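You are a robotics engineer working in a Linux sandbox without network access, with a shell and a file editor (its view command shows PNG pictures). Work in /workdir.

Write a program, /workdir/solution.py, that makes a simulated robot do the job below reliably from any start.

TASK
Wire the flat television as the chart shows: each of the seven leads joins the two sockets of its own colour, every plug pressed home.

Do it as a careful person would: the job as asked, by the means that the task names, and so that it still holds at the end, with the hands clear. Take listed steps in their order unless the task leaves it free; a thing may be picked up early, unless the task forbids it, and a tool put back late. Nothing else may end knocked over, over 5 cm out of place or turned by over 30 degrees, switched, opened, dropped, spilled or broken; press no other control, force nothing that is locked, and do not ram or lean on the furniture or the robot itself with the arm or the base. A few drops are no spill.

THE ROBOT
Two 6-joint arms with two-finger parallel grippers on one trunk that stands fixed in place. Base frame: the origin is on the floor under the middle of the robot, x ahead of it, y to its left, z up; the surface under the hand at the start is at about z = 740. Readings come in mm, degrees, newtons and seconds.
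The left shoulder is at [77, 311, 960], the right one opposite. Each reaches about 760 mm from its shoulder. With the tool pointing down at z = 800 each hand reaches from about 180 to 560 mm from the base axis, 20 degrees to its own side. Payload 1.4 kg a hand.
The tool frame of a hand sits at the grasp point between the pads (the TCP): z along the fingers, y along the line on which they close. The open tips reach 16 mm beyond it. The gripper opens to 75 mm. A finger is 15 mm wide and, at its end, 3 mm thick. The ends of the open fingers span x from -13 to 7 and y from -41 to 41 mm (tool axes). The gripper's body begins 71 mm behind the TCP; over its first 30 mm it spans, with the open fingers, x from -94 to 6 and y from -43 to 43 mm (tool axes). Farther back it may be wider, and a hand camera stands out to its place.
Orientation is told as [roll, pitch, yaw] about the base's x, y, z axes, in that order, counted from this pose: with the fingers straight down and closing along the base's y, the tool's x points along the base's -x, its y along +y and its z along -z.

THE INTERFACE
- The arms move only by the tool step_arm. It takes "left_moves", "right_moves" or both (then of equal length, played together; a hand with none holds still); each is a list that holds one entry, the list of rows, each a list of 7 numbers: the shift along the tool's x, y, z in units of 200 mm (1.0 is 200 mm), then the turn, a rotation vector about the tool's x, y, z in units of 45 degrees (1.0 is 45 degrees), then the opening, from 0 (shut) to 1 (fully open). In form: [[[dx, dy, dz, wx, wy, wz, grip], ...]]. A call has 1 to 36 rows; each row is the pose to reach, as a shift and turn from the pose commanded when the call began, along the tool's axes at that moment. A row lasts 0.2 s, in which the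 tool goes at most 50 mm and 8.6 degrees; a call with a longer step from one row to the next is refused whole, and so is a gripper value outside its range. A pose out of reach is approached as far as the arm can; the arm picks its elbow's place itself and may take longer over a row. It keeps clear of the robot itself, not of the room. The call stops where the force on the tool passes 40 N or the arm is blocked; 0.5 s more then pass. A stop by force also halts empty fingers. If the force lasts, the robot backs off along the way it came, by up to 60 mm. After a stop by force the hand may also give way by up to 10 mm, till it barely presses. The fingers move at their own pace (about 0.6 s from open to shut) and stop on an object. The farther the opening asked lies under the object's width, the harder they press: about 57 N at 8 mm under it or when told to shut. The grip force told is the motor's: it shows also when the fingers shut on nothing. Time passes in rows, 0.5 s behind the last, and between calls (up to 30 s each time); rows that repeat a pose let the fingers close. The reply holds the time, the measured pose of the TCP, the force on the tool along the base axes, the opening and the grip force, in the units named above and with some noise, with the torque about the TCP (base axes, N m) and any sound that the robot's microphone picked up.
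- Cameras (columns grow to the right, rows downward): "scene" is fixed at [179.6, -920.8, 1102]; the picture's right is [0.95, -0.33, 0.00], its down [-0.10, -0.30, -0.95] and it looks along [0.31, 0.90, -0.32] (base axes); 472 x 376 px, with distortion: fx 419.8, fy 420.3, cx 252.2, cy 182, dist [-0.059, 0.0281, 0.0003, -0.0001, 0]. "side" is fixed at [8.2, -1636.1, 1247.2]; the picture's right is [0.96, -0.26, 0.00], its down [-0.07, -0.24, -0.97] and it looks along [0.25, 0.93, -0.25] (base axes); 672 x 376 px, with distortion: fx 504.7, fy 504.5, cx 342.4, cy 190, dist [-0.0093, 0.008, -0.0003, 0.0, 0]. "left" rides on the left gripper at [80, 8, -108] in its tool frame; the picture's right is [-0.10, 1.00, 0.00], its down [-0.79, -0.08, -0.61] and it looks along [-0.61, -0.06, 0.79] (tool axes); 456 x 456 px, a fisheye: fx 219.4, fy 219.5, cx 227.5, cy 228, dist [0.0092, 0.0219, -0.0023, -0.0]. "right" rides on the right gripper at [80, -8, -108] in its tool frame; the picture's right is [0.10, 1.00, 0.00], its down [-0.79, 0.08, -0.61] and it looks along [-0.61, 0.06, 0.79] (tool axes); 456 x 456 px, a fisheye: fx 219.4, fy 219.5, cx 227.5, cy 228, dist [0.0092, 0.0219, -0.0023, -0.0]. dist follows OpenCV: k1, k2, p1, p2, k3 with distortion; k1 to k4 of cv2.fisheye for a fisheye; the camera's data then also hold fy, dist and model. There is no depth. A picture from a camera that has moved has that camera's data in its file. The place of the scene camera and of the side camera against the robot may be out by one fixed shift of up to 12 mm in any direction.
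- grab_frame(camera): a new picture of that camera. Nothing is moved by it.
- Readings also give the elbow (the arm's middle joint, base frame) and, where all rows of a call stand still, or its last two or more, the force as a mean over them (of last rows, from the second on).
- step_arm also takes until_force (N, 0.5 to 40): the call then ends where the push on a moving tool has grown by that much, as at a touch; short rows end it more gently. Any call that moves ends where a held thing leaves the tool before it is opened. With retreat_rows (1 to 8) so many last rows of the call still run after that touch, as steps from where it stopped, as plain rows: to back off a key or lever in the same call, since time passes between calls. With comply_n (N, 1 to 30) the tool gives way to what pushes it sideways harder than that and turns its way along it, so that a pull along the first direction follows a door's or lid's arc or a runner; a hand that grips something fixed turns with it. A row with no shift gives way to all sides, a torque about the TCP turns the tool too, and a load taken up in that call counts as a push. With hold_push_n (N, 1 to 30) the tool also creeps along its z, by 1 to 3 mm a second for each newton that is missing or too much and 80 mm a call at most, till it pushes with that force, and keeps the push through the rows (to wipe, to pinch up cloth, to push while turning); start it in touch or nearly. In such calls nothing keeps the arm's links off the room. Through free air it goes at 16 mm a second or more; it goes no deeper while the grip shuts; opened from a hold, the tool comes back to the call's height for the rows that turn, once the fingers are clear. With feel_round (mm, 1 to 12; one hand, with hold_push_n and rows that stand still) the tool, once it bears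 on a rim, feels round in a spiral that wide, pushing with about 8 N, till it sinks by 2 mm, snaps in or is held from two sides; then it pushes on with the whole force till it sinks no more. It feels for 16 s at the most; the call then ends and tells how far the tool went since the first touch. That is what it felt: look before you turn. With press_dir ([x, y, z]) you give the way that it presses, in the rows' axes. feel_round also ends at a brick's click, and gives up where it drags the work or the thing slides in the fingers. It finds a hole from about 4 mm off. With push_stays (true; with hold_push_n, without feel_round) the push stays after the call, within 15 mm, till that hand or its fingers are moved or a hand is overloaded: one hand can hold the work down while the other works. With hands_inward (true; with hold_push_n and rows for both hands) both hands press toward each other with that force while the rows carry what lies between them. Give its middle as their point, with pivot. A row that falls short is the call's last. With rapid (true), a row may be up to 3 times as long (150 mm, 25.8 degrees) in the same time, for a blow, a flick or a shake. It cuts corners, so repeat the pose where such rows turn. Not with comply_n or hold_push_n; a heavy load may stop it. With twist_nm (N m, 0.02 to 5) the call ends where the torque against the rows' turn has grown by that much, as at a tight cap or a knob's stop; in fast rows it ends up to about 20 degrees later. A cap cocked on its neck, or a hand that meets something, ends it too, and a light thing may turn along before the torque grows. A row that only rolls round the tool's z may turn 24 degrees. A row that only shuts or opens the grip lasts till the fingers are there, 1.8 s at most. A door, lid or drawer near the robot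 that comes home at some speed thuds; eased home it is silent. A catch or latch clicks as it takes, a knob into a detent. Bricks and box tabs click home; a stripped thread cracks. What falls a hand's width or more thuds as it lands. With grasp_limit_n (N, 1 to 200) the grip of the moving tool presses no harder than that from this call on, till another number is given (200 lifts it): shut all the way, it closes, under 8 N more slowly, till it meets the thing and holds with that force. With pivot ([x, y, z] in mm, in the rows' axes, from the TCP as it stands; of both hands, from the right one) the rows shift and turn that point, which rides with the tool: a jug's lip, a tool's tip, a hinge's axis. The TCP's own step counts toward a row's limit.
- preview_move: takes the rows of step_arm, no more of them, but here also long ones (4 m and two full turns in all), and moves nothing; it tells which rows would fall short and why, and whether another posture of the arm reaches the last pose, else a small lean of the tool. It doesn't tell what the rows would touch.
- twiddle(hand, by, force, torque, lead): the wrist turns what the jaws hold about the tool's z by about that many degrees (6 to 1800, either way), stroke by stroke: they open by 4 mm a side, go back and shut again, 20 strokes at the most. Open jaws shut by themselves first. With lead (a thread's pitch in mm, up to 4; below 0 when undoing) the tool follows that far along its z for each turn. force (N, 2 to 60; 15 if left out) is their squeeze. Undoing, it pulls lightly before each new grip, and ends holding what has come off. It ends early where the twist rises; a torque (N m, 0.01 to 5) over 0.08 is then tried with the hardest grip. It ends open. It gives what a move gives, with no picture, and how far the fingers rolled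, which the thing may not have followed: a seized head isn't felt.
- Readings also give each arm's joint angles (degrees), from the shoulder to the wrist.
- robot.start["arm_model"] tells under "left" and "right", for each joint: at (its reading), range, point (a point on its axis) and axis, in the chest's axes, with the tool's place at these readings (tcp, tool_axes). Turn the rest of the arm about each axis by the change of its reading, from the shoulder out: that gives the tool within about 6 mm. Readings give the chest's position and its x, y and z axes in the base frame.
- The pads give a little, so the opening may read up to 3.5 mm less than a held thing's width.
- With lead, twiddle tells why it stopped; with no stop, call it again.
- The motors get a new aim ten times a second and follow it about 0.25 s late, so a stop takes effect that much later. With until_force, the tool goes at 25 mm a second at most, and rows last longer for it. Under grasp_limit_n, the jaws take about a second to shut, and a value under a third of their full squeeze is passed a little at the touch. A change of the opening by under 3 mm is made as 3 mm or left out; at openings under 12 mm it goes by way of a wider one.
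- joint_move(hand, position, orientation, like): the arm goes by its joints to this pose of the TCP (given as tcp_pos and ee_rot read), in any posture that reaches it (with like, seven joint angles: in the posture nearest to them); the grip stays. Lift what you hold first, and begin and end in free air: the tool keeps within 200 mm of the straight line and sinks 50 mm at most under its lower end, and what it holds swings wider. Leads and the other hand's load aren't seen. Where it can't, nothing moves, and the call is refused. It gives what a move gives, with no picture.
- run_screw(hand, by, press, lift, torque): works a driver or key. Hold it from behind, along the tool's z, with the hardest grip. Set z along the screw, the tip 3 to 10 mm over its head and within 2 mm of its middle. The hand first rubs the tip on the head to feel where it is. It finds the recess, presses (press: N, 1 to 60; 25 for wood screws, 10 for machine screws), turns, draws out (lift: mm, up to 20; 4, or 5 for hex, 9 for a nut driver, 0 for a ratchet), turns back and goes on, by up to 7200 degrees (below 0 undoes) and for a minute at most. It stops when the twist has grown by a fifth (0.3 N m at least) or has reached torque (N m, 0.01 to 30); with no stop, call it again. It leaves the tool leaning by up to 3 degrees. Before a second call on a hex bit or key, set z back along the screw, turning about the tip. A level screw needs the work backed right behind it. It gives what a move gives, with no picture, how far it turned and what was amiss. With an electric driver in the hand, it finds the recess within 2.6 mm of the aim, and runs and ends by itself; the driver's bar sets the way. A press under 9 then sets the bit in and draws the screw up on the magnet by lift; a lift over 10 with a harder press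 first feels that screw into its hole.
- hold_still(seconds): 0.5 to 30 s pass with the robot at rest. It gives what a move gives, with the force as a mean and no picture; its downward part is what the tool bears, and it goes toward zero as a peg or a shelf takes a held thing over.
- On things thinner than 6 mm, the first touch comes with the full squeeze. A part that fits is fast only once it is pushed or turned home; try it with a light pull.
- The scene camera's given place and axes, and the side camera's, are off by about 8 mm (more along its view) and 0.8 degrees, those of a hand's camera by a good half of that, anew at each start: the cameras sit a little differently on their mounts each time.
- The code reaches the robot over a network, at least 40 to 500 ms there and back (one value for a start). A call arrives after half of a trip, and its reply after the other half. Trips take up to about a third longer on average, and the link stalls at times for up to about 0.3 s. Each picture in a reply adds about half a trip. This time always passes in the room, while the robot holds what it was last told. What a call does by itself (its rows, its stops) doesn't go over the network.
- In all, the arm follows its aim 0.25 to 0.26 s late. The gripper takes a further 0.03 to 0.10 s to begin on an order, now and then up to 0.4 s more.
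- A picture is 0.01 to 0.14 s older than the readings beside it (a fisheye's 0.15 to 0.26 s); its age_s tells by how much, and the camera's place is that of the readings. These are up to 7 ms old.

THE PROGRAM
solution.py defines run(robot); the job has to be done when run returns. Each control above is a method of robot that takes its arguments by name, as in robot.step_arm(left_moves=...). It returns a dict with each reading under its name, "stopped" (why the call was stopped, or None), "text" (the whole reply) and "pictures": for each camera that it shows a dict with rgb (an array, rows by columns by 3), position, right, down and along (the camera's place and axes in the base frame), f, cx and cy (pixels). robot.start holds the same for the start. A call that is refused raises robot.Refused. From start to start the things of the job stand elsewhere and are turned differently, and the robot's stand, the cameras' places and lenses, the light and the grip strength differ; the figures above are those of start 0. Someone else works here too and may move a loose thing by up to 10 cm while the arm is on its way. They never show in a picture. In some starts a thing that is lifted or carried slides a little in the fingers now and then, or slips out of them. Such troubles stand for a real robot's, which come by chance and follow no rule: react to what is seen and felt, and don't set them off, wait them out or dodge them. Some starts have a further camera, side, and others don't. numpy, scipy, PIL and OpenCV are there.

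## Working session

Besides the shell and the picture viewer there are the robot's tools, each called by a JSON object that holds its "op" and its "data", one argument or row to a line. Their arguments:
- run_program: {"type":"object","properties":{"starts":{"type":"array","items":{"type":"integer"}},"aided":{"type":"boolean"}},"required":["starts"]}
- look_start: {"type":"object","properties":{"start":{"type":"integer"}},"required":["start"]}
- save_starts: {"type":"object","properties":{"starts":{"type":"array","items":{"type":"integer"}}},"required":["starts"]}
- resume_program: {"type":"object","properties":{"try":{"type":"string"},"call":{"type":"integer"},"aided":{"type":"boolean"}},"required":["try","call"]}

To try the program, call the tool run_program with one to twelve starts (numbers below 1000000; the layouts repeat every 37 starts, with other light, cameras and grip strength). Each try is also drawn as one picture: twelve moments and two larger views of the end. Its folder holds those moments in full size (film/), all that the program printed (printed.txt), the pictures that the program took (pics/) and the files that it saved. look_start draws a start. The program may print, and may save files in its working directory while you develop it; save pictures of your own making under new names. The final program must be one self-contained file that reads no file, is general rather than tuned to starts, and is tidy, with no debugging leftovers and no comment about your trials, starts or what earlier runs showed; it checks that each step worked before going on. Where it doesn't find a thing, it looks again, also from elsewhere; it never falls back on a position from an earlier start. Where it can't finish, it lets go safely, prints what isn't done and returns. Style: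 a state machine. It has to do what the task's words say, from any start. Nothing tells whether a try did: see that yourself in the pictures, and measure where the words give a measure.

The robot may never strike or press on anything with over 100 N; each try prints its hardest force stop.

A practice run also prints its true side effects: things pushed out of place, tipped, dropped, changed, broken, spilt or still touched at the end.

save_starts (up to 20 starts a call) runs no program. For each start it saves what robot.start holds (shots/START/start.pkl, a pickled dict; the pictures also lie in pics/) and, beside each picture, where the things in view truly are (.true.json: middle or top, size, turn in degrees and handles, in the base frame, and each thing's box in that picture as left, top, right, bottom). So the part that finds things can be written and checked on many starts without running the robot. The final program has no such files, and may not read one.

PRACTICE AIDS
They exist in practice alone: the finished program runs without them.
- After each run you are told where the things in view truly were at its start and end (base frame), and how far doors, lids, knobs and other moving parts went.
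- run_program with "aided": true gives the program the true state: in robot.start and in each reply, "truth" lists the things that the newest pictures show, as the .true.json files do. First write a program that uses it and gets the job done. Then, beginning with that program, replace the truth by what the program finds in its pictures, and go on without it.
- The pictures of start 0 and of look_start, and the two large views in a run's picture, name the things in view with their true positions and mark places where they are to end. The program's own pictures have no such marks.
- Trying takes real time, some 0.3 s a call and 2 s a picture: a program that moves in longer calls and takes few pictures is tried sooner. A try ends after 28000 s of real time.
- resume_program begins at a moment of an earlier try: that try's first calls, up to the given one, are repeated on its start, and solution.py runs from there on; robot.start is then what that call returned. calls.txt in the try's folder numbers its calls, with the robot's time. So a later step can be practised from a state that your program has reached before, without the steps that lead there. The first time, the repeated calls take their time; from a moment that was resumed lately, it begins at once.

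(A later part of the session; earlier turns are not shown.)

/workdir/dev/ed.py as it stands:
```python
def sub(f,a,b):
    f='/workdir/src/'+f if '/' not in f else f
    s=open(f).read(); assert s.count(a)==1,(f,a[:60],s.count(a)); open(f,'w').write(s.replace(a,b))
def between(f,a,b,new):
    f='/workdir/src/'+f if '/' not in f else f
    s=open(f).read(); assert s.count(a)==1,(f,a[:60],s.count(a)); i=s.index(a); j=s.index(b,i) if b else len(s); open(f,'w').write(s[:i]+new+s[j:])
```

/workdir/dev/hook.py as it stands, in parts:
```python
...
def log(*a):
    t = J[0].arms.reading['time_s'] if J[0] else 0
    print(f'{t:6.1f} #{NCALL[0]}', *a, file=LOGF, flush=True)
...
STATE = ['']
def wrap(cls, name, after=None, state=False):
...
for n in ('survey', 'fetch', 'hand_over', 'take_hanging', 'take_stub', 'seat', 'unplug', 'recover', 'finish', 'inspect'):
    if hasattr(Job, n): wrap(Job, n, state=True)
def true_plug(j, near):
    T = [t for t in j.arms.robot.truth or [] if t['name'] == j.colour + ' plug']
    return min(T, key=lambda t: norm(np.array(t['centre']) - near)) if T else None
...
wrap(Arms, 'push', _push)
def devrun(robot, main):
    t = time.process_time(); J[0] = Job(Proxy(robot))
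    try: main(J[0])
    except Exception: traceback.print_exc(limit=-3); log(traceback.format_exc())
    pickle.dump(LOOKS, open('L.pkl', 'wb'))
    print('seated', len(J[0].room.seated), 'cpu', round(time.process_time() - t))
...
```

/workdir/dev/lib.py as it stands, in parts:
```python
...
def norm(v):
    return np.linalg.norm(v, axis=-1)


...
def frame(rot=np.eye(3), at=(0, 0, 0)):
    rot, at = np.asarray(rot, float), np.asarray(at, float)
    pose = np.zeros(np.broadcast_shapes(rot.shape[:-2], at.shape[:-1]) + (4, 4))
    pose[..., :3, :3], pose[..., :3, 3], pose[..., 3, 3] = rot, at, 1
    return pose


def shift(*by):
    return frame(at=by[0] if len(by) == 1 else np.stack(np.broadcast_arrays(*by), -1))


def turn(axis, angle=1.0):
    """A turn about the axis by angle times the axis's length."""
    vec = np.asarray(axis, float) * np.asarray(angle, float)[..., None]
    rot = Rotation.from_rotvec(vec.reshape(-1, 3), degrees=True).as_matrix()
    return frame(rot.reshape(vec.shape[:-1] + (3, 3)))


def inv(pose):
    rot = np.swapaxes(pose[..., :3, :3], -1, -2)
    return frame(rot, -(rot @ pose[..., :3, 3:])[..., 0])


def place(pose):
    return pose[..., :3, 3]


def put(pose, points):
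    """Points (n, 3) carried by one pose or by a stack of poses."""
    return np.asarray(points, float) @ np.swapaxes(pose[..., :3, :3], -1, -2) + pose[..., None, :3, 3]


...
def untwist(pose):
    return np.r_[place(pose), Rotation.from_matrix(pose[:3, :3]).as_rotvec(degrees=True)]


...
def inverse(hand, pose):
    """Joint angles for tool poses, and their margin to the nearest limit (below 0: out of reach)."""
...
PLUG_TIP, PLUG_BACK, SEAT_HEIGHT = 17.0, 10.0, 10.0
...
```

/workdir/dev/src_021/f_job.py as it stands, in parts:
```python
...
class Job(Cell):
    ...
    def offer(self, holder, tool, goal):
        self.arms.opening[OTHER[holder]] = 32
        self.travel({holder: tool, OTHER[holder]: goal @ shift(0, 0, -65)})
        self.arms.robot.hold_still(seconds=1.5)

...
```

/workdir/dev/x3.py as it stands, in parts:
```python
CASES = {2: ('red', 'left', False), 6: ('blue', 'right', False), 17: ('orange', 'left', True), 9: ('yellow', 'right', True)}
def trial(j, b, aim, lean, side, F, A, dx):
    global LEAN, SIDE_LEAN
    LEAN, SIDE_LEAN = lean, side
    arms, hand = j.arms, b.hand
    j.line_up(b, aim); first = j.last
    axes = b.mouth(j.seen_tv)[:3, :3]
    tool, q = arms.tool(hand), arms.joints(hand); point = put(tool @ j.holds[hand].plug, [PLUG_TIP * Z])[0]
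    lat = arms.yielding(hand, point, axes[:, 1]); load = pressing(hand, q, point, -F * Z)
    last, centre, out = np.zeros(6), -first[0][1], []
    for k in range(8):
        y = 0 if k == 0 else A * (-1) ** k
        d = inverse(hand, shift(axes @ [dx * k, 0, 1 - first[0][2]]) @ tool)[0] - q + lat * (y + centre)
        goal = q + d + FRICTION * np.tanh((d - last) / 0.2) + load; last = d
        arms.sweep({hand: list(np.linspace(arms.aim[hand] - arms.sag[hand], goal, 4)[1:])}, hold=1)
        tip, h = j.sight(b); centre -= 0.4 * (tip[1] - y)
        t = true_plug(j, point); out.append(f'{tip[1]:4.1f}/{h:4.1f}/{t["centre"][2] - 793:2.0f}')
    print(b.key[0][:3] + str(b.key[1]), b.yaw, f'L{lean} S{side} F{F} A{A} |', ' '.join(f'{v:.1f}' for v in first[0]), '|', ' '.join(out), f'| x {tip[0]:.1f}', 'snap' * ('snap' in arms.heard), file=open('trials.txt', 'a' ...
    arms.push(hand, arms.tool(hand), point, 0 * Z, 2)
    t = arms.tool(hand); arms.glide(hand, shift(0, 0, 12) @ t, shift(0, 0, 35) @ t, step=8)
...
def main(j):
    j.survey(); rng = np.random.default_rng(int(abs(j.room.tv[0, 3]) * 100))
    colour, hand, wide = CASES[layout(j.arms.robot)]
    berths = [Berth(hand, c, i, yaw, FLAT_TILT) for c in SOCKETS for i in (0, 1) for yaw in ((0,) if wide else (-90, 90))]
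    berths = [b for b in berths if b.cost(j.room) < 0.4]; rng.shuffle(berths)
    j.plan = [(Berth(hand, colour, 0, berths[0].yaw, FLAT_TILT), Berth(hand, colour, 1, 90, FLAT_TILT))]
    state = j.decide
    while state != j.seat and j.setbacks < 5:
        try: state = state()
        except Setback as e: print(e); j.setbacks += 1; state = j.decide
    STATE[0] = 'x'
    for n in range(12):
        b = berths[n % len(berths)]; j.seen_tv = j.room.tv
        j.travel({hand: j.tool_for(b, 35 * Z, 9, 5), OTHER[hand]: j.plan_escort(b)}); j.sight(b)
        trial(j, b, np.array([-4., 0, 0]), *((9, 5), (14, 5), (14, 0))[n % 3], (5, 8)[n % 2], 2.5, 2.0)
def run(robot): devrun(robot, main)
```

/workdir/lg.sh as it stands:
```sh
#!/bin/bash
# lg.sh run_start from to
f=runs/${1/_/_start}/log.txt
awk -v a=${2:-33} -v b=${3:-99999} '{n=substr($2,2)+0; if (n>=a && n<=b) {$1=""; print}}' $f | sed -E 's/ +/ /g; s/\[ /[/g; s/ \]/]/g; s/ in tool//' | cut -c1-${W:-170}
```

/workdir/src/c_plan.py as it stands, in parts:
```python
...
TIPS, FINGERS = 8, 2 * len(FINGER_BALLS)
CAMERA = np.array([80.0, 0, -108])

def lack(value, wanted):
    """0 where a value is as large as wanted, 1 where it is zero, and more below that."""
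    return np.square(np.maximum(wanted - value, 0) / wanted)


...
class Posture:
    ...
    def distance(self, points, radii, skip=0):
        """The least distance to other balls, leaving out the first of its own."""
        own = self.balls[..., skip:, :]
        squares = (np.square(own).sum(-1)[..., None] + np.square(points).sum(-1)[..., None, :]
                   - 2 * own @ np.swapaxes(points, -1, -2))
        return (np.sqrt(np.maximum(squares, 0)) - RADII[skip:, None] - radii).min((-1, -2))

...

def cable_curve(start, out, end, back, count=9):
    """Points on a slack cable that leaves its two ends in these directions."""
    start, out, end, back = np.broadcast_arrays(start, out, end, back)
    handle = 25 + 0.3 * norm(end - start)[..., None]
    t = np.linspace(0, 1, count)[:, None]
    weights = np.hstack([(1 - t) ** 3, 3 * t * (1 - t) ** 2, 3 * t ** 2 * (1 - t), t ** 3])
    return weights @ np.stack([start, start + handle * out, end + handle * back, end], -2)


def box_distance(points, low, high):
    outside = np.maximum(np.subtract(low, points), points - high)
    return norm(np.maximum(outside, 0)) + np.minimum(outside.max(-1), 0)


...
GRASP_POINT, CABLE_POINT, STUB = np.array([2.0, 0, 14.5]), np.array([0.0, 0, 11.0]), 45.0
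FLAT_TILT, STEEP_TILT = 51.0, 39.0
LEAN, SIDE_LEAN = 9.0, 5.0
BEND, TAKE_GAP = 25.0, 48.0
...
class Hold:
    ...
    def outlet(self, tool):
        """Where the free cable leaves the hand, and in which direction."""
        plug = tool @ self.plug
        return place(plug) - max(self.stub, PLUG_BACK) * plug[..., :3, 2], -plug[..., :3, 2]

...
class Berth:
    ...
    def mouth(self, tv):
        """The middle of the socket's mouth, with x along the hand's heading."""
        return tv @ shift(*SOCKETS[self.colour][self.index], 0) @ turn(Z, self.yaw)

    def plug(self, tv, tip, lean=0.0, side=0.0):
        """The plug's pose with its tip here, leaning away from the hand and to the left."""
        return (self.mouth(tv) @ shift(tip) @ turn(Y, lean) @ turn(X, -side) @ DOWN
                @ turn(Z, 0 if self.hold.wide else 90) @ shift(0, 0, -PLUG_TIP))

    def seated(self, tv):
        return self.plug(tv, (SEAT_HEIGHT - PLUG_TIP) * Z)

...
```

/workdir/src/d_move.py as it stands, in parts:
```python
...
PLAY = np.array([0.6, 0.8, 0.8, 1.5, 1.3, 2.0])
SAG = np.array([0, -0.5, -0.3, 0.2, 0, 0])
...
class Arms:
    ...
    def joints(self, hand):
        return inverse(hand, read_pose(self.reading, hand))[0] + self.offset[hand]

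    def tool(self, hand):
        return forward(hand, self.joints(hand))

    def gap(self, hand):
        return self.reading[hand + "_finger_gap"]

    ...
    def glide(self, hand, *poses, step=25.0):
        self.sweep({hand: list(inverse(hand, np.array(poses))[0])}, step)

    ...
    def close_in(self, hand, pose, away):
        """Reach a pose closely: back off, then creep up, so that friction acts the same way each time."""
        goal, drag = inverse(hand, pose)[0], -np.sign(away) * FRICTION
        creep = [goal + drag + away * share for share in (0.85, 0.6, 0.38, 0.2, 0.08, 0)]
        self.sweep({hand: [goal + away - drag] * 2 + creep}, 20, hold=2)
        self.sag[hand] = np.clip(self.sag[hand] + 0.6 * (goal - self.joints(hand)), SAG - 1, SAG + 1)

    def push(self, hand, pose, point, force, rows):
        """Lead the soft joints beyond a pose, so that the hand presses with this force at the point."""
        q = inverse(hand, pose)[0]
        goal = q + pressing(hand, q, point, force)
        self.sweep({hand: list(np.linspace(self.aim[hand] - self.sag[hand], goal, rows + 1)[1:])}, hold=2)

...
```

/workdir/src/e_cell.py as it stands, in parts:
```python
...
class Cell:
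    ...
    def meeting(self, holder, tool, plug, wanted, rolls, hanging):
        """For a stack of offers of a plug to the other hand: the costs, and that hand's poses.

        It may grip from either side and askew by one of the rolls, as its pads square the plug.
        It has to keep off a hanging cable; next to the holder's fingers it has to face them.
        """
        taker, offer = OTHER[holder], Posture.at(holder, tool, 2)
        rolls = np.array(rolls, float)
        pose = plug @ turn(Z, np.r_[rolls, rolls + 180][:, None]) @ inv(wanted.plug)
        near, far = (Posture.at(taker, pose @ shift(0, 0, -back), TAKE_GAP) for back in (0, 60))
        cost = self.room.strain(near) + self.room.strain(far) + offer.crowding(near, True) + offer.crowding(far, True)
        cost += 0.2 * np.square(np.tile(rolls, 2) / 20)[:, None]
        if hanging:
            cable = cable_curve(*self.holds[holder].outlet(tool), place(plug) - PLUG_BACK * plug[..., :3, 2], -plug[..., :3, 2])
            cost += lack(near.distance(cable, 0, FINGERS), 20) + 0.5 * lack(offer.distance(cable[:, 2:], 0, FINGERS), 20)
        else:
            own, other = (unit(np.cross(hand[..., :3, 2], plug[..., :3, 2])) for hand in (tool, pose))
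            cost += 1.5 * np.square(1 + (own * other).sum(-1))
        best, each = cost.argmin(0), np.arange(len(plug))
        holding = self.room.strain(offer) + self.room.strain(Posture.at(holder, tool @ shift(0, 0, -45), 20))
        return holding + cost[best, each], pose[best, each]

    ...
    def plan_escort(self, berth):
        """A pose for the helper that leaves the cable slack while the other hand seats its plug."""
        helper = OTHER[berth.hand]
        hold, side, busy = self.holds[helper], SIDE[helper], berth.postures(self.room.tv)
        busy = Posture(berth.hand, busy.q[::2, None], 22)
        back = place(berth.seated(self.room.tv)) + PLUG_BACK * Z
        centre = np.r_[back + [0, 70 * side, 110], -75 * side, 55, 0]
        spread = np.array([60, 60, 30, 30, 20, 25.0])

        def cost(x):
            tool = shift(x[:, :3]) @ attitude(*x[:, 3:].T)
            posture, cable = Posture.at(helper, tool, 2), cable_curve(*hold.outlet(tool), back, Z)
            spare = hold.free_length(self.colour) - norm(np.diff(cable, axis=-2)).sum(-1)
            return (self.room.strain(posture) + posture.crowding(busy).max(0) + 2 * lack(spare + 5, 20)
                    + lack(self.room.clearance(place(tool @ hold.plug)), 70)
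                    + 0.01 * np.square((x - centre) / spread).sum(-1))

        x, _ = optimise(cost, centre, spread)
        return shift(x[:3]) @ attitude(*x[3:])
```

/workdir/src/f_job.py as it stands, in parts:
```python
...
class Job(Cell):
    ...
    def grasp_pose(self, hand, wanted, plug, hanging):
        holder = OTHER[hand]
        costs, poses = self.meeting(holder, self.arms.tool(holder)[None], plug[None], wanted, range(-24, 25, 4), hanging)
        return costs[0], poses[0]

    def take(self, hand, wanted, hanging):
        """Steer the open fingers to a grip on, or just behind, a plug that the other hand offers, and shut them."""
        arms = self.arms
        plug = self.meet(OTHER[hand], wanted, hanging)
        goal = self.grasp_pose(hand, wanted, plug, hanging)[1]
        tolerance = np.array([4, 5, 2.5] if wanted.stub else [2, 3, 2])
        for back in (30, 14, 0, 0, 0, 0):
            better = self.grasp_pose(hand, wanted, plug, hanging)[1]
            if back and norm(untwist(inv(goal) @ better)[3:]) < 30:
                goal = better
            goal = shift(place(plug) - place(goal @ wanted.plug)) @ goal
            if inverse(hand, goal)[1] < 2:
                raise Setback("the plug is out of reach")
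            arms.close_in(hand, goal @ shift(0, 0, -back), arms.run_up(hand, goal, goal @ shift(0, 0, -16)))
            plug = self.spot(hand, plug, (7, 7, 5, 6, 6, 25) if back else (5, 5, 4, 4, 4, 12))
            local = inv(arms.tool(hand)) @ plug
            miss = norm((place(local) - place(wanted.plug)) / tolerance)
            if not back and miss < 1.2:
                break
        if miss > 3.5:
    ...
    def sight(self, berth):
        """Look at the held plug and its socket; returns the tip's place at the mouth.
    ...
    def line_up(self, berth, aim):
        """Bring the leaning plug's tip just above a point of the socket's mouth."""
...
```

```bash
cd /workdir/dev && python - <<'E'
from ed import *
sub('c_plan.py','''def cable_curve(start, out, end, back, count=9):
    """Points on a slack cable that leaves its two ends in these directions."""
    start, out, end, back = np.broadcast_arrays(start, out, end, back)
    handle = 25 + 0.3 * norm(end - start)[..., None]''','''def cable_curve(start, out, end, back, count=9):
    """Points on a slack cable that leaves its two ends in these directions; a shorter one bends it sooner."""
    start, out, end, back = np.broadcast_arrays(start, out, end, back)
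    handle = 25 + 0.3 * norm(end - start)[..., None]''')
sub('e_cell.py','''            cable = cable_curve(*self.holds[holder].outlet(tool), place(plug) - PLUG_BACK * plug[..., :3, 2], -plug[..., :3, 2])
            cost += lack(near.distance(cable, 0, FINGERS), 20) + 0.5 * lack(offer.distance(cable[:, 2:], 0, FINGERS), 20)
''','''            start, way = self.holds[holder].outlet(tool)
            cable = cable_curve(start, 0.45 * way, place(plug) - PLUG_BACK * plug[..., :3, 2], -plug[..., :3, 2], 17)
            cost += 1.5 * lack(box_distance(put(inv(pose), cable), *GRIPPER_BODY).min(-1), 22)
            cost += 0.5 * lack(offer.distance(cable[:, 5:], 0, FINGERS), 20)
''')
sub('c_plan.py','CAMERA = np.array([80.0, 0, -108])','CAMERA, GRIPPER_BODY = np.array([80.0, 0, -108]), ((-94, -43, -140), (6, 43, -71))')
sub('c_plan.py','FLAT_TILT, STEEP_TILT = 51.0, 39.0','FLAT_TILT, STEEP_TILT = 52.0, 39.0')
sub('c_plan.py','LEAN, SIDE_LEAN = 9.0, 5.0','LEAN, SIDE_LEAN = 12.0, 5.0')
sub('e_cell.py','busy.q[::2, None]','busy.q[:, None]')
sub('d_move.py','SAG - 1, SAG + 1)','SAG - 2.5 * PLAY, SAG + 2.5 * PLAY)')
sub('f_job.py','''        tolerance = np.array([4, 5, 2.5] if wanted.stub else [2, 3, 2])
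        for back in (30, 14, 0, 0, 0, 0):
            better = self.grasp_pose(hand, wanted, plug, hanging)[1]
            if back and norm(untwist(inv(goal) @ better)[3:]) < 30:
                goal = better
            goal = shift(place(plug) - place(goal @ wanted.plug)) @ goal
''','''        tolerance, rest = np.array([4, 5, 2.5] if wanted.stub else [2, 3, 2]), place(plug)
        for back in (30, 14, 0, 0, 0, 0):
            better = self.grasp_pose(hand, wanted, plug, hanging)[1]
            if back and norm(untwist(inv(goal) @ better)[3:]) < 30:
                goal = better
            if back or norm(place(plug) - rest) < 9:
                rest = place(plug)
            elif hanging:
                # The gripper's body has met the cable; laid flatter, it stands back from it.
                goal = goal @ turn(Y, -3)
            goal = shift(rest - place(goal @ wanted.plug)) @ goal
''')
sub('./x3.py',"((9, 5), (14, 5), (14, 0))[n % 3], (5, 8)[n % 2], 2.5, 2.0)","((12, 5), (12, 0))[n % 2], (4, 4, 6, 6)[n % 4])")
sub('./x3.py',"35 * Z, 9, 5)","35 * Z, 12, 5)")
between('./x3.py','def trial(','wrap(Job','''def trial(j, b, aim, lean, side, N):
    global LEAN, SIDE_LEAN
    LEAN, SIDE_LEAN = lean, side
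    arms, hand = j.arms, b.hand
    j.line_up(b, aim); first = j.last; out = []
    axes = b.mouth(j.seen_tv)[:3, :3]; grasp = j.holds[hand].plug @ shift(0, 0, PLUG_TIP)
    def lean_on(force, rows=3, drop=0, up=False, tag=''):
        tip = shift(0, 0, -drop) @ arms.tool(hand) @ grasp
        if up: tip = frame(b.seated(j.seen_tv)[:3, :3], place(tip))
        arms.push(hand, tip @ inv(grasp), place(tip), axes @ force, rows)
        t, h = j.sight(b); out.append(f'{tag}{t[1]:.1f}/{h:.1f}/{true_plug(j, place(tip))["centre"][2] - 793:.0f}'); return t, h
    tip, h = lean_on([0, 0, -N], drop=first[0][2] - 1); f = 0.35 * N; last = None
    for _ in range(6):
        y = tip[1]
        if abs(y) < 0.5: break
        if last is not None: f += -0.4 if y * last < 0 else 0.6 * (abs(y - last) < 0.6)
        tip, h = lean_on([0, -np.sign(y) * f, -N], tag=f'y{f:.1f}:'); last = y
    for fx in (0.6, 0.9, 1.2):
        tip, h = lean_on([fx * N + 1, -np.clip(tip[1], -1.5, 1.5), -N - fx], tag='X:')
        if h > 1.5: break
    x = tip[0]
    if h < 1.5: tip, h = lean_on([4, 0, -11], 6, up=True, tag='U:')
    print(b.key[0][:3] + str(b.key[1]), b.yaw, f'S{side} N{N} |', ' '.join(f'{v:.1f}' for v in first[0]), '|', ' '.join(out), f'| x {x:.1f} {tip[0]:.1f}', 'snap' * ('snap' in arms.heard), file=open('trials.txt', 'a'))
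    t = arms.tool(hand); arms.push(hand, t, place(t @ grasp), 0 * Z, 2)
    t = arms.tool(hand); arms.glide(hand, shift(0, 0, 14) @ t, shift(0, 0, 35) @ t, step=8)
    arms.push(hand, shift(0, 0, 35) @ t, place(t), 0 * Z, 1) if 0 else 0
''')
sub('./x3.py','''        except Setback as e: print(e); j.setbacks += 1; state = j.decide''','''        except Setback as e: print(e); j.holds = {h: v for h, v in j.holds.items() if j.arms.gap(h) > .6}; j.setbacks += 1; state = j.decide''')
sub('./hook.py',"def devrun(","wrap(Arms, 'close_in', lambda s, r, h, pose, away: log('   close', inverse(h, pose)[0] - s.joints(h), 'sag', s.sag[h]) if STATE[0] in ('x', 'seat') else 0)\ndef devrun(")
E
cd ..; ./build.sh dev/x3.py; cd dev;  python tp.py | awk '{print $1,$2,$3,$4,$6,"|",$(NF-6),$(NF-2)}' | paste - - - -
```

```text
0 0 51 0.09 101 | 36 0.36	1 1 90 0.12 127 | 13 0.06	2 2 90 0.11 126 | 11 0.09	3 0 90 0.04 98 | 20 0.18
4 1 90 0.11 126 | 2 0.10	5 2 -90 0.20 122 | 6 0.06	6 0 90 0.04 97 | 33 0.13	7 1 51 0.22 150 | 11 0.28
8 2 90 0.11 126 | 22 0.12	9 0 90 0.04 97 | 8 0.04	10 1 -90 0.18 122 | 15 0.04	11 2 90 0.12 126 | 16 0.06
12 0 90 0.04 95 | 10 0.00	13 1 90 0.11 126 | 17 0.07	14 2 51 0.23 157 | 8 0.21	15 0 -90 0.04 37 | 23 0.00
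16 1 90 0.13 128 | 30 0.29	17 2 90 0.12 128 | 5 0.73	18 0 90 0.04 96 | 26 0.08	19 1 90 0.12 127 | 24 0.21
20 2 -90 0.18 121 | 17 0.04	21 0 51 0.09 103 | 23 0.02	22 1 90 0.11 127 | 5 0.41	23 2 90 0.12 126 | 11 0.24
24 0 90 0.04 99 | 1 0.02	25 1 -90 0.22 127 | 27 0.09	26 2 90 0.14 127 | 36 0.09	27 0 90 0.04 97 | 23 0.01
28 1 51 0.22 150 | 1 0.18	29 2 90 0.12 126 | 18 0.18		
```

{"op": "run_program", "data": {
  "starts": [2,6,17,9],
  "aided": true
}}

```text
start 2: the program ran to its end; ended at 571 s after 348 calls; force stops 0; side effects: flat red b is still touched; flat red lead is still touched; picture: runs/023_start2/film.png
truly, at the start (base frame, mm): brown lead middle [291.0, -249.0, 744.0]; brown plug middle [195.0, -192.0, 748.0], turned -123.0 degrees; brown plug middle [387.0, -302.0, 748.0], turned -120.0 degrees; orange lead middle [419.0, 484.0, 744.0]; orange plug middle [304.0, 448.0, 748.0], turned -72.0 degrees; orange plug middle [534.0, 521.0, 748.0], turned -73.0 degrees; red lead middle [423.0, -359.0, 744.0]; red plug middle [299.0, -326.0, 748.0], turned -105.0 degrees; red plug middle [546.0, -392.0, 748.0], turned -105.0 degrees; blue lead middle [393.0, 283.0, 744.0]; blue plug middle [271.0, 285.0, 748.0], turned -91.0 degrees; blue plug middle [514.0, 280.0, 748.0], turned -91.0 degrees; yellow lead middle [327.0, 366.0, 744.0]; yellow plug middle [200.0, 376.0, 748.0], turned -94.0 degrees; yellow plug middle [455.0, 357.0, 748.0], turned -94.0 degrees; white lead middle [367.0, -230.0, 744.0]
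truly, at the end (base frame, mm): brown lead middle [291.0, -249.0, 744.0]; brown plug middle [195.0, -192.0, 748.0], turned -123.0 degrees; brown plug middle [387.0, -302.0, 748.0], turned -120.0 degrees; orange lead middle [419.0, 484.0, 744.0]; orange plug middle [304.0, 448.0, 748.0], turned -72.0 degrees; orange plug middle [534.0, 521.0, 748.0], turned -73.0 degrees; red lead middle [523.0, 36.0, 895.0]; red plug middle [526.0, -26.0, 863.0], turned -161.0 degrees; red plug middle [520.0, 77.0, 807.0], turned 1.0 degrees; blue lead middle [393.0, 283.0, 744.0]; blue plug middle [271.0, 285.0, 748.0], turned -91.0 degrees; blue plug middle [514.0, 280.0, 748.0], turned -91.0 degrees; yellow lead middle [327.0, 366.0, 744.0]; yellow plug middle [200.0, 376.0, 748.0], turned -94.0 degrees; yellow plug middle [455.0, 357.0, 748.0], turned -94.0 degrees; white lead middle [367.0, -230.0, 744.0]
seated 0 cpu 68

start 6: the program ran to its end; ended at 590 s after 380 calls; force stops 0; side effects: flat blue b is still touched; flat blue lead is still touched; picture: runs/023_start6/film.png
truly, at the start (base frame, mm): brown lead middle [479.0, -205.0, 745.0]; brown plug middle [389.0, -269.0, 748.0], turned -52.0 degrees; brown plug middle [572.0, -145.0, 748.0], turned -60.0 degrees; orange lead middle [313.0, 423.0, 745.0]; orange plug middle [201.0, 378.0, 748.0], turned -68.0 degrees; orange plug middle [425.0, 468.0, 748.0], turned -68.0 degrees; red lead middle [418.0, -351.0, 744.0]; red plug middle [300.0, -302.0, 748.0], turned -112.0 degrees; red plug middle [536.0, -399.0, 748.0], turned -112.0 degrees; blue lead middle [352.0, 309.0, 744.0]; blue plug middle [231.0, 300.0, 748.0], turned -86.0 degrees; blue plug middle [474.0, 318.0,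 748.0], turned -86.0 degrees; yellow lead middle [424.0, 355.0, 744.0]; yellow plug middle [298.0, 335.0, 748.0], turned -81.0 degrees; yellow plug middle [551.0, 376.0, 748.0], turned -81.0 degrees; white lead middle [345.0, -244.0, 743.0]
truly, at the end (base frame, mm): brown lead middle [479.0, -205.0, 745.0]; brown plug middle [389.0, -269.0, 748.0], turned -52.0 degrees; brown plug middle [572.0, -145.0, 748.0], turned -60.0 degrees; orange lead middle [313.0, 423.0, 745.0]; orange plug middle [201.0, 378.0, 748.0], turned -68.0 degrees; orange plug middle [425.0, 468.0, 748.0], turned -68.0 degrees; red lead middle [418.0, -351.0, 744.0]; red plug middle [300.0, -302.0, 748.0], turned -112.0 degrees; red plug middle [536.0, -399.0, 748.0], turned -112.0 degrees; blue lead middle [391.0, 26.0, 887.0]; blue plug middle [386.0, 80.0, 839.0], turned -138.0 degrees; blue plug middle [393.0, -13.0, 810.0], turned -170.0 degrees; yellow lead middle [424.0, 355.0, 744.0]; yellow plug middle [298.0, 335.0, 748.0], turned -81.0 degrees; yellow plug middle [551.0, 376.0, 748.0], turned -81.0 degrees; white lead middle [345.0, -244.0, 743.0]
seated 0 cpu 70

start 17: the program ran to its end; ended at 341 s after 156 calls; force stops 0; side effects: flat orange lead is still touched; picture: runs/023_start17/film.png
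truly, at the start (base frame, mm): brown lead middle [413.0, -343.0, 744.0]; brown plug middle [306.0, -314.0, 748.0], turned -106.0 degrees; brown plug middle [520.0, -370.0, 748.0], turned -102.0 degrees; orange lead middle [425.0, 330.0, 744.0]; orange plug middle [305.0, 344.0, 748.0], turned -97.0 degrees; orange plug middle [544.0, 315.0, 748.0], turned -97.0 degrees; red lead middle [519.0, -385.0, 744.0]; red plug middle [396.0, -350.0, 748.0], turned -109.0 degrees; red plug middle [644.0, -411.0, 748.0], turned -101.0 degrees; blue lead middle [525.0, 237.0, 744.0]; blue plug middle [404.0, 246.0, 748.0], turned -98.0 degrees; blue plug middle [647.0, 239.0, 748.0], turned -88.0 degrees; yellow lead middle [543.0, 250.0, 745.0]; yellow plug middle [424.0, 295.0, 748.0], turned -107.0 degrees; yellow plug middle [658.0, 193.0, 748.0], turned -120.0 degrees; white lead middle [512.0, -309.0, 744.0]
truly, at the end (base frame, mm): brown lead middle [413.0, -343.0, 744.0]; brown plug middle [306.0, -314.0, 748.0], turned -106.0 degrees; brown plug middle [520.0, -370.0, 748.0], turned -102.0 degrees; orange lead middle [340.0, -48.0, 1040.0]; orange plug middle [337.0, -55.0, 960.0], turned 29.0 degrees; orange plug middle [314.0, -56.0, 1025.0], turned -113.0 degrees; red lead middle [519.0, -385.0, 744.0]; red plug middle [396.0, -350.0, 748.0], turned -109.0 degrees; red plug middle [644.0, -411.0, 748.0], turned -101.0 degrees; blue lead middle [525.0, 237.0, 744.0]; blue plug middle [404.0, 246.0, 748.0], turned -98.0 degrees; blue plug middle [647.0, 239.0, 748.0], turned -88.0 degrees; yellow lead middle [543.0, 250.0, 745.0]; yellow plug middle [424.0, 295.0, 748.0], turned -107.0 degrees; yellow plug middle [658.0, 193.0, 748.0], turned -120.0 degrees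; white lead middle [512.0, -309.0, 744.0]
the grip did not close well
the grip did not close well
the plug is not where it should be
the plug is not where it should be
the plug is not where it should be
Traceback (most recent call last):
  File "solution.py", line 1672, in devrun
    try: main(J[0])
         ~~~~^^^^^^
  File "solution.py", line 1721, in main
    j.travel({hand: j.tool_for(b, 35 * Z, 12, 5), OTHER[hand]: j.plan_escort(b)}); j.sight(b)
                    ~~~~~~~~~~^^^^^^^^^^^^^^^^^^
  File "solution.py", line 1521, in tool_for
    return berth.plug(self.seen_tv, tip, lean, side) @ inv(self.holds[berth.hand].plug)
                                                           ~~~~~~~~~~^^^^^^^^^^^^
KeyError: 'left'
seated 0 cpu 77

start 9: the program ran to its end; ended at 297 s after 163 calls; force stops 0; side effects: flat yellow b is still touched; flat yellow lead is still touched; picture: runs/023_start9/film.png
truly, at the start (base frame, mm): brown lead middle [619.0, -281.0, 744.0]; brown plug middle [526.0, -340.0, 748.0], turned -57.0 degrees; brown plug middle [712.0, -221.0, 748.0], turned -57.0 degrees; orange lead middle [450.0, 478.0, 744.0]; orange plug middle [329.0, 491.0, 748.0], turned -96.0 degrees; orange plug middle [570.0, 465.0, 748.0], turned -96.0 degrees; red lead middle [499.0, -369.0, 744.0]; red plug middle [372.0, -355.0, 748.0], turned -96.0 degrees; red plug middle [627.0, -383.0, 748.0], turned -96.0 degrees; blue lead middle [453.0, 329.0, 744.0]; blue plug middle [332.0, 345.0, 748.0], turned -98.0 degrees; blue plug middle [573.0, 311.0, 748.0], turned -98.0 degrees; yellow lead middle [464.0, 374.0, 744.0]; yellow plug middle [337.0, 389.0, 748.0], turned -97.0 degrees; yellow plug middle [592.0, 359.0, 748.0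], turned -97.0 degrees; white lead middle [518.0, -242.0, 744.0]
truly, at the end (base frame, mm): brown lead middle [619.0, -281.0, 744.0]; brown plug middle [526.0, -340.0, 748.0], turned -57.0 degrees; brown plug middle [712.0, -221.0, 748.0], turned -57.0 degrees; orange lead middle [447.0, 499.0, 744.0]; orange plug middle [331.0, 491.0, 748.0], turned -74.0 degrees; orange plug middle [561.0, 465.0, 748.0], turned -116.0 degrees; red lead middle [499.0, -369.0, 744.0]; red plug middle [372.0, -355.0, 748.0], turned -96.0 degrees; red plug middle [627.0, -383.0, 748.0], turned -96.0 degrees; blue lead middle [453.0, 328.0, 744.0]; blue plug middle [332.0, 345.0, 748.0], turned -98.0 degrees; blue plug middle [573.0, 310.0, 748.0], turned -98.0 degrees; yellow lead middle [494.0, 46.0, 883.0]; yellow plug middle [505.0, 113.0, 865.0], turned -148.0 degrees; yellow plug middle [493.0, 15.0, 786.0], turned -3.0 degrees; white lead middle [518.0, -242.0, 744.0]
the cable was missed
a move was stopped (stopped in row 1 (left hand): the held thing left the tool; the commanded pose is now the measured one)
the cable was missed
Traceback (most recent call last):
  File "solution.py", line 1643, in g
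    try: r = f(s, *a, **k)
             ~^^^^^^^^^^^^
  File "solution.py", line 1643, in g
    try: r = f(s, *a, **k)
             ~^^^^^^^^^^^^
  File "solution.py", line 1516, in sight
    raise Setback("the plug has shifted in the fingers")
<run_path>.Setback: the plug has shifted in the fingers
seated 0 cpu 53
```

```bash
cd /workdir; for s in 2 6 9; do cat runs/023_start$s/trials.txt; echo; done; ./lg.sh 023_17 40 120 | sed 's/ d \[.*//' | cut -c1-110
```

```text
whi0 -90 S5 N4 | -5.1 -0.1 2.9 | -0.0/-3.0/1 X:-0.3/-2.0/1 X:0.5/4.5/4 | x 2.6 2.6 
gre0 -90 S0 N4 | -3.8 -0.8 2.5 | -2.2/-3.2/0 y1.4:-1.9/-3.7/0 y2.0:-1.8/-3.7/0 y2.6:0.7/-4.0/0 y2.2:1.0/-4.0/0 y2.8:0.8/-4.1/0 y3.4:-0.1/-4.1/0 X:-3.4/-2.6/0 X:4.2/5.5/4 | x 4.4 4.4 
yel0 -90 S5 N6 | -3.4 -0.1 4.6 | -1.6/-3.8/0 y2.1:-1.5/-3.6/0 y2.7:-1.5/-3.7/0 y3.3:-1.3/-3.5/0 y3.9:0.7/-3.4/0 y3.5:0.7/-3.5/0 y4.1:0.7/-3.5/0 X:-1.1/-1.8/-1 X:-0.1/-0.4/-1 X:-0.2/0.1/-1 U:-0.7/-1.3/-2 | x 4.0 3.7 
whi1 -90 S0 N6 | -3.8 0.7 3.0 | -1.4/-3.0/0 y2.1:-1.4/-2.9/0 y2.7:-1.6/-3.0/0 y3.3:0.0/-3.2/0 X:-0.3/-2.2/-1 X:-0.3/-1.0/-2 X:-0.1/-0.7/-2 U:-0.3/-3.4/-4 | x 3.2 4.0 
blu0 -90 S5 N4 | -3.7 0.5 1.7 | -0.4/-2.6/0 X:-0.2/-2.6/-1 X:-0.4/-1.3/-2 X:-0.4/-0.4/-1 U:-0.6/-3.1/-4 | x 3.6 3.7 
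bro1 -90 S0 N4 | -3.7 0.2 3.4 | -1.1/-2.9/0 y1.4:-1.0/-3.6/0 y2.0:-0.3/-3.6/0 X:0.8/-1.1/1 X:-6.0/4.6/4 | x 3.5 3.5 
red0 -90 S5 N6 | -3.8 -0.2 2.5 | -1.0/-2.6/0 y2.1:-0.9/-2.7/0 y2.7:-0.7/-2.7/0 y3.3:0.1/-2.8/0 X:-0.3/-1.3/-2 X:-0.6/-1.0/-2 X:-0.5/-1.0/-2 U:-0.7/-2.9/-4 | x 2.9 3.5 
ora0 -90 S0 N6 | -4.6 0.2 2.8 | -1.1/-3.3/-1 y2.1:-1.2/-3.2/-1 y2.7:-1.1/-3.2/-1 y3.3:-1.0/-3.4/0 y3.9:0.2/-3.1/0 X:-0.7/-2.3/-2 X:-0.5/-1.7/-2 X:-0.6/-1.3/-2 U:-0.5/-2.0/-3 | x 3.1 2.7 
yel1 -90 S5 N4 | -3.7 0.0 4.8 | -0.8/-2.6/0 y1.4:-0.8/-2.7/0 y2.0:-0.7/-2.4/0 y2.6:0.6/-2.9/0 y2.2:0.5/-2.8/0 y2.8:0.5/-2.9/0 y3.4:0.3/-2.9/0 X:-2.4/-1.1/0 X:1.6/6.2/3 | x 9.9 9.9 
gre1 -90 S0 N4 | -3.8 0.3 3.4 | -1.0/-3.3/0 y1.4:-0.9/-3.3/0 y2.0:-0.9/-3.3/0 y2.6:-0.2/-3.3/0 X:0.7/-3.2/0 X:-8.3/1.2/0 X:-4.8/9.4/4 | x 15.7 15.7 
blu1 -90 S5 N6 | -5.3 -0.8 3.2 | -1.8/-2.9/0 y2.1:-1.7/-2.9/0 y2.7:-1.7/-2.9/0 y3.3:-1.4/-3.0/0 y3.9:0.7/-3.2/0 y3.5:0.7/-3.2/0 y4.1:0.3/-3.3/0 X:-0.4/-1.5/-2 X:-0.5/-1.4/-2 X:-0.4/-1.3/-2 U:-0.7/-3.7/-4 | x 2.7 3.5 
ora1 -90 S0 N6 | -3.5 -0.4 4.9 | -1.3/-3.5/0 y2.1:-1.2/-3.4/0 y2.7:-1.0/-3.5/0 y3.3:-0.7/-3.4/0 y3.9:0.8/-3.6/0 y3.5:0.8/-3.6/0 y4.1:-0.1/-3.6/0 X:-1.3/-0.7/0 X:-0.3/0.6/0 X:-0.2/0.6/0 U:-0.5/-0.4/-1 | x 3.8 4.1 

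red1 90 S5 N4 | -4.1 0.8 2.2 | 2.8/-2.8/0 y1.4:2.9/-2.8/0 y2.0:2.8/-2.8/0 y2.6:2.7/-2.7/0 y3.2:-3.2/-4.0/0 y2.8:-3.8/-4.0/0 y2.8:-3.9/-4.0/0 X:1.9/-3.3/0 X:2.4/0.8/1 X:0.2/9.6/6 | x 11.9 11.9 
yel0 90 S0 N4 | -4.2 0.1 5.5 | 1.2/-2.2/2 y1.4:-3.6/-5.7/0 y1.0:1.0/-8.3/-1 y0.6:1.0/-12.0/-2 y1.2:-4.6/-15.5/-4 y0.8:-1.6/-17.9/-5 y0.8:3.1/-20.7/-6 X:-1.6/-17.0/-5 X:5.8/-10.2/-3 X:5.9/-10.5/-3 U:5.5/-10.6/-8 | x -13.2 -13.0 
whi1 90 S5 N6 | -4.0 0.3 3.8 | 2.3/-2.5/0 y2.1:2.2/-2.6/0 y2.7:2.3/-2.8/0 y3.3:1.4/-3.2/0 y3.3:1.3/-3.2/0 y3.9:0.8/-3.4/0 y4.5:-5.1/-4.3/0 X:1.4/-3.1/0 X:1.2/2.6/1 | x 4.7 4.7 
bro0 90 S0 N6 | -3.6 -0.1 5.0 | 1.7/-3.1/0 y2.1:1.5/-3.0/0 y2.7:1.4/-3.0/0 y3.3:1.5/-3.0/0 y3.9:-0.7/-3.3/0 y3.5:-0.6/-3.2/0 y4.1:-0.6/-3.2/0 X:1.6/-2.7/-1 X:0.4/-0.8/-1 X:0.3/0.1/-1 U:0.5/-1.3/-2 | x 3.7 3.9 
blu1 90 S5 N4 | -4.8 -0.9 3.4 | 0.4/-2.9/0 X:0.8/-2.6/0 X:0.4/-0.5/-1 X:0.5/-0.6/-1 U:0.5/-0.0/-2 | x 2.7 4.3 
ora1 90 S0 N4 | -3.6 -0.1 3.1 | 0.7/-3.0/0 y1.4:0.7/-3.0/0 y2.0:0.7/-2.9/0 y2.6:0.7/-3.0/0 y3.2:-0.4/-3.2/0 X:-0.0/-3.0/-1 X:0.8/-1.2/-1 X:0.8/-1.2/-1 U:0.7/-1.8/-2 | x 2.3 4.3 
gre1 90 S5 N6 | -4.9 -0.8 2.5 | 1.6/-3.5/0 y2.1:1.6/-3.6/0 y2.7:1.6/-3.6/0 y3.3:1.5/-3.5/0 y3.9:1.3/-3.6/0 y4.5:-5.6/-4.1/0 y4.1:-5.1/-4.0/0 X:1.5/-3.4/0 X:0.9/4.0/2 | x 6.7 6.7 
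whi0 90 S0 N6 | -3.1 0.7 4.0 | 3.4/-3.0/0 y2.1:3.3/-3.0/0 y2.7:3.3/-2.9/0 y3.3:3.1/-3.0/0 y3.9:2.7/-3.0/0 y4.5:-0.9/-3.6/0 y4.1:-1.0/-3.5/0 X:1.7/-3.3/0 X:-2.6/2.4/2 | x 3.3 3.3 
blu0 90 S5 N4 | -3.9 -0.3 4.1 | 1.6/-3.7/0 y1.4:1.5/-3.6/0 y2.0:1.6/-3.6/0 y2.6:1.5/-3.7/0 y3.2:-3.8/-3.8/0 y2.8:-4.6/-3.9/0 y2.8:-3.7/-4.2/0 X:1.8/-3.2/0 X:0.1/3.0/2 | x 4.1 4.1 
yel1 90 S0 N4 | -4.5 -0.8 3.4 | 0.4/-3.8/0 X:-0.1/-2.8/0 X:3.3/1.3/1 X:-3.6/8.5/4 | x 18.1 18.1 
bro1 90 S5 N6 | -4.0 0.1 4.2 | 1.1/-2.2/0 y2.1:1.2/-2.4/0 y2.7:1.2/-2.3/0 y3.3:1.1/-2.4/0 y3.9:1.1/-2.4/0 y4.5:-1.1/-2.8/0 y4.1:-1.0/-3.2/0 X:1.6/-2.4/0 X:0.5/-0.7/-1 X:0.6/0.3/-1 U:2.5/1.1/-2 | x 3.9 -0.1 
red0 90 S0 N6 | -4.5 -0.4 2.1 | 1.0/-3.1/0 y2.1:0.9/-3.1/0 y2.7:1.0/-3.0/0 y3.3:0.9/-3.1/0 y3.9:-0.5/-3.3/0 y3.5:-0.7/-3.2/0 y4.1:-0.5/-3.3/0 X:1.1/-2.7/-1 X:0.6/-0.8/-1 X:0.6/-0.2/-1 U:0.7/-1.1/-2 | x 3.9 4.3 

yel0 0 S5 N4 | -4.1 0.6 3.4 | -0.0/-2.0/0 X:0.1/-1.8/0 X:0.5/-0.3/1 X:0.4/4.2/4 | x 2.6 2.6 
yel1 0 S0 N4 | -4.3 0.7 4.2 | -0.7/-2.6/0 y1.4:-0.7/-2.5/0 y2.0:-0.7/-2.2/0 y2.6:-0.3/-2.3/0 X:0.4/-2.1/0 X:-0.1/-1.1/0 X:0.9/3.7/3 | x 2.8 2.8 

 #40 grip left 0 gap 1.7 z [334.9 345.9 757.2]
 #43 plug l 0.90 [42.6 4.7 17.6] 82 48
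 #43 HAND_OVER orange
 #43 opt 6 0.04 [18.3 17.1 21.1 10.8 3.2 -80.2] 0.3
 #46 plug r 0.65 [57.6 -5.3 89.1] 91 62
 #48 plug r 0.83 [53.2 -1.5 59.5] 93 -27
 #48 opt 6 0.01 [6.6 -5.8 6.6 36.5 1.9 -3.9] 0.9
 #51 plug r 0.93 [62.9 -2.5 78.3] 90 -90
 #53 plug r 0.95 [58.4 -3.7 54.5] 90 90
 #55 plug r 0.63 [41.2 1.2 44.] 90 -86
 #57 plug r 0.98 [53.3 -2.6 22.8] 90 -89
 #59 plug r 0.94 [47.2 -1. 10.] 89 -88
 #60 grip right 0 gap 1.3 z [409.3 83.4 933.2]
 #61 grip left 24 gap 24.4 z [380.3 57.7 1068.5]
 #63 plug r 0.90 [46.1 -2.1 15.] 77 -5
 #63 HAND_OVER orange
 #63 opt 6 0.05 [26.3 -24.8 16.2 -14.5 -15.8 82.5] 0.3
 #66 plug l 0.87 [13.8 -7.8 80.3] 106 51
 #66 opt 6 0.19 [16.1 -145.5 -20.8 6.1 5.7 -12.9] 1.0
 #69 plug l 0.86 [56.8 -5.9 83.6] 90 -74
 #71 plug l 0.79 [37.3 0. 57.3] 87 -74
 #73 plug l 0.89 [44.7 -2.5 41.9] 91 -70
 #75 plug l 0.85 [47.3 -0.1 25.4] 89 -74
 #77 plug l 0.89 [50.2 0.5 9.8] 90 -74
 #79 plug l 0.80 [40.9 0.5 11.8] 89 -74
 #80 grip left 0 gap 0.7 z [445.5 -212.7 957.]
 #81 grip left 48.0 gap 47.9 z [445.3 -212.7 957.]
 #82 SETBACK the grip did not close well
 #82 HAND_OVER orange
 #82 opt 6 0.04 [-15.6 -4.4 25.8 -25.4 -0.7 -83.8] 0.3
 #85 plug l 0.77 [15.8 -5.5 98.2] 87 -28
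 #87 plug l 0.86 [38.3 -1.5 51.2] 88 -28
 #87 opt 6 0.08 [-95.6 -34. 30.8 13.5 -11.2 -5.7] 0.9
 #90 plug l 0.90 [37.9 -6.9 78.8] 91 -80
 #92 plug l 0.64 [36.2 -6.2 57.5] 90 -89
 #94 plug l 0.80 [47.4 -3.8 37.1] 91 -82
 #96 plug l 0.67 [45.2 -1.1 25.4] 89 -86
 #98 plug l 0.81 [44.6 -1.8 11.4] 88 -84
 #99 grip left 0 gap 1.7 z [204.9 -66.8 1001.9]
 #100 grip right 24 gap 24.4 z [240. -78.8 1101.8]
 #102 plug l 0.83 [44. -3.6 16.1] 85 60
 #102 HAND_OVER orange
 #102 opt 6 0.04 [-6.5 48.4 22.1 13.4 0.1 -79.6] 0.3
 #105 plug r 0.62 [-30.9 23.8 136.3] 81 -56
 #107 plug r 0.53 [52.5 -12.2 27.9] 100 -22
 #107 opt 6 0.17 [19.3 65.7 -9.5 -13.9 0.9 15.6] 1.0
 #110 plug r 0.57 [36.9 9.5 97.8] 88 80
 #112 plug r 0.61 [19.3 -0.9 54.9] 88 80
 #114 plug r 0.62 [48.3 1.8 42.3] 88 83
 #116 plug r 0.82 [37.5 2.6 24.7] 91 75
 #118 plug r 0.78 [45.3 -0.1 10.9] 91 75
 #119 grip right 0 gap 0.7 z [436.4 158.1 1002.5]
 #120 grip right 48.0 gap 48.5 z [436.8 158.1 1001.3]
```

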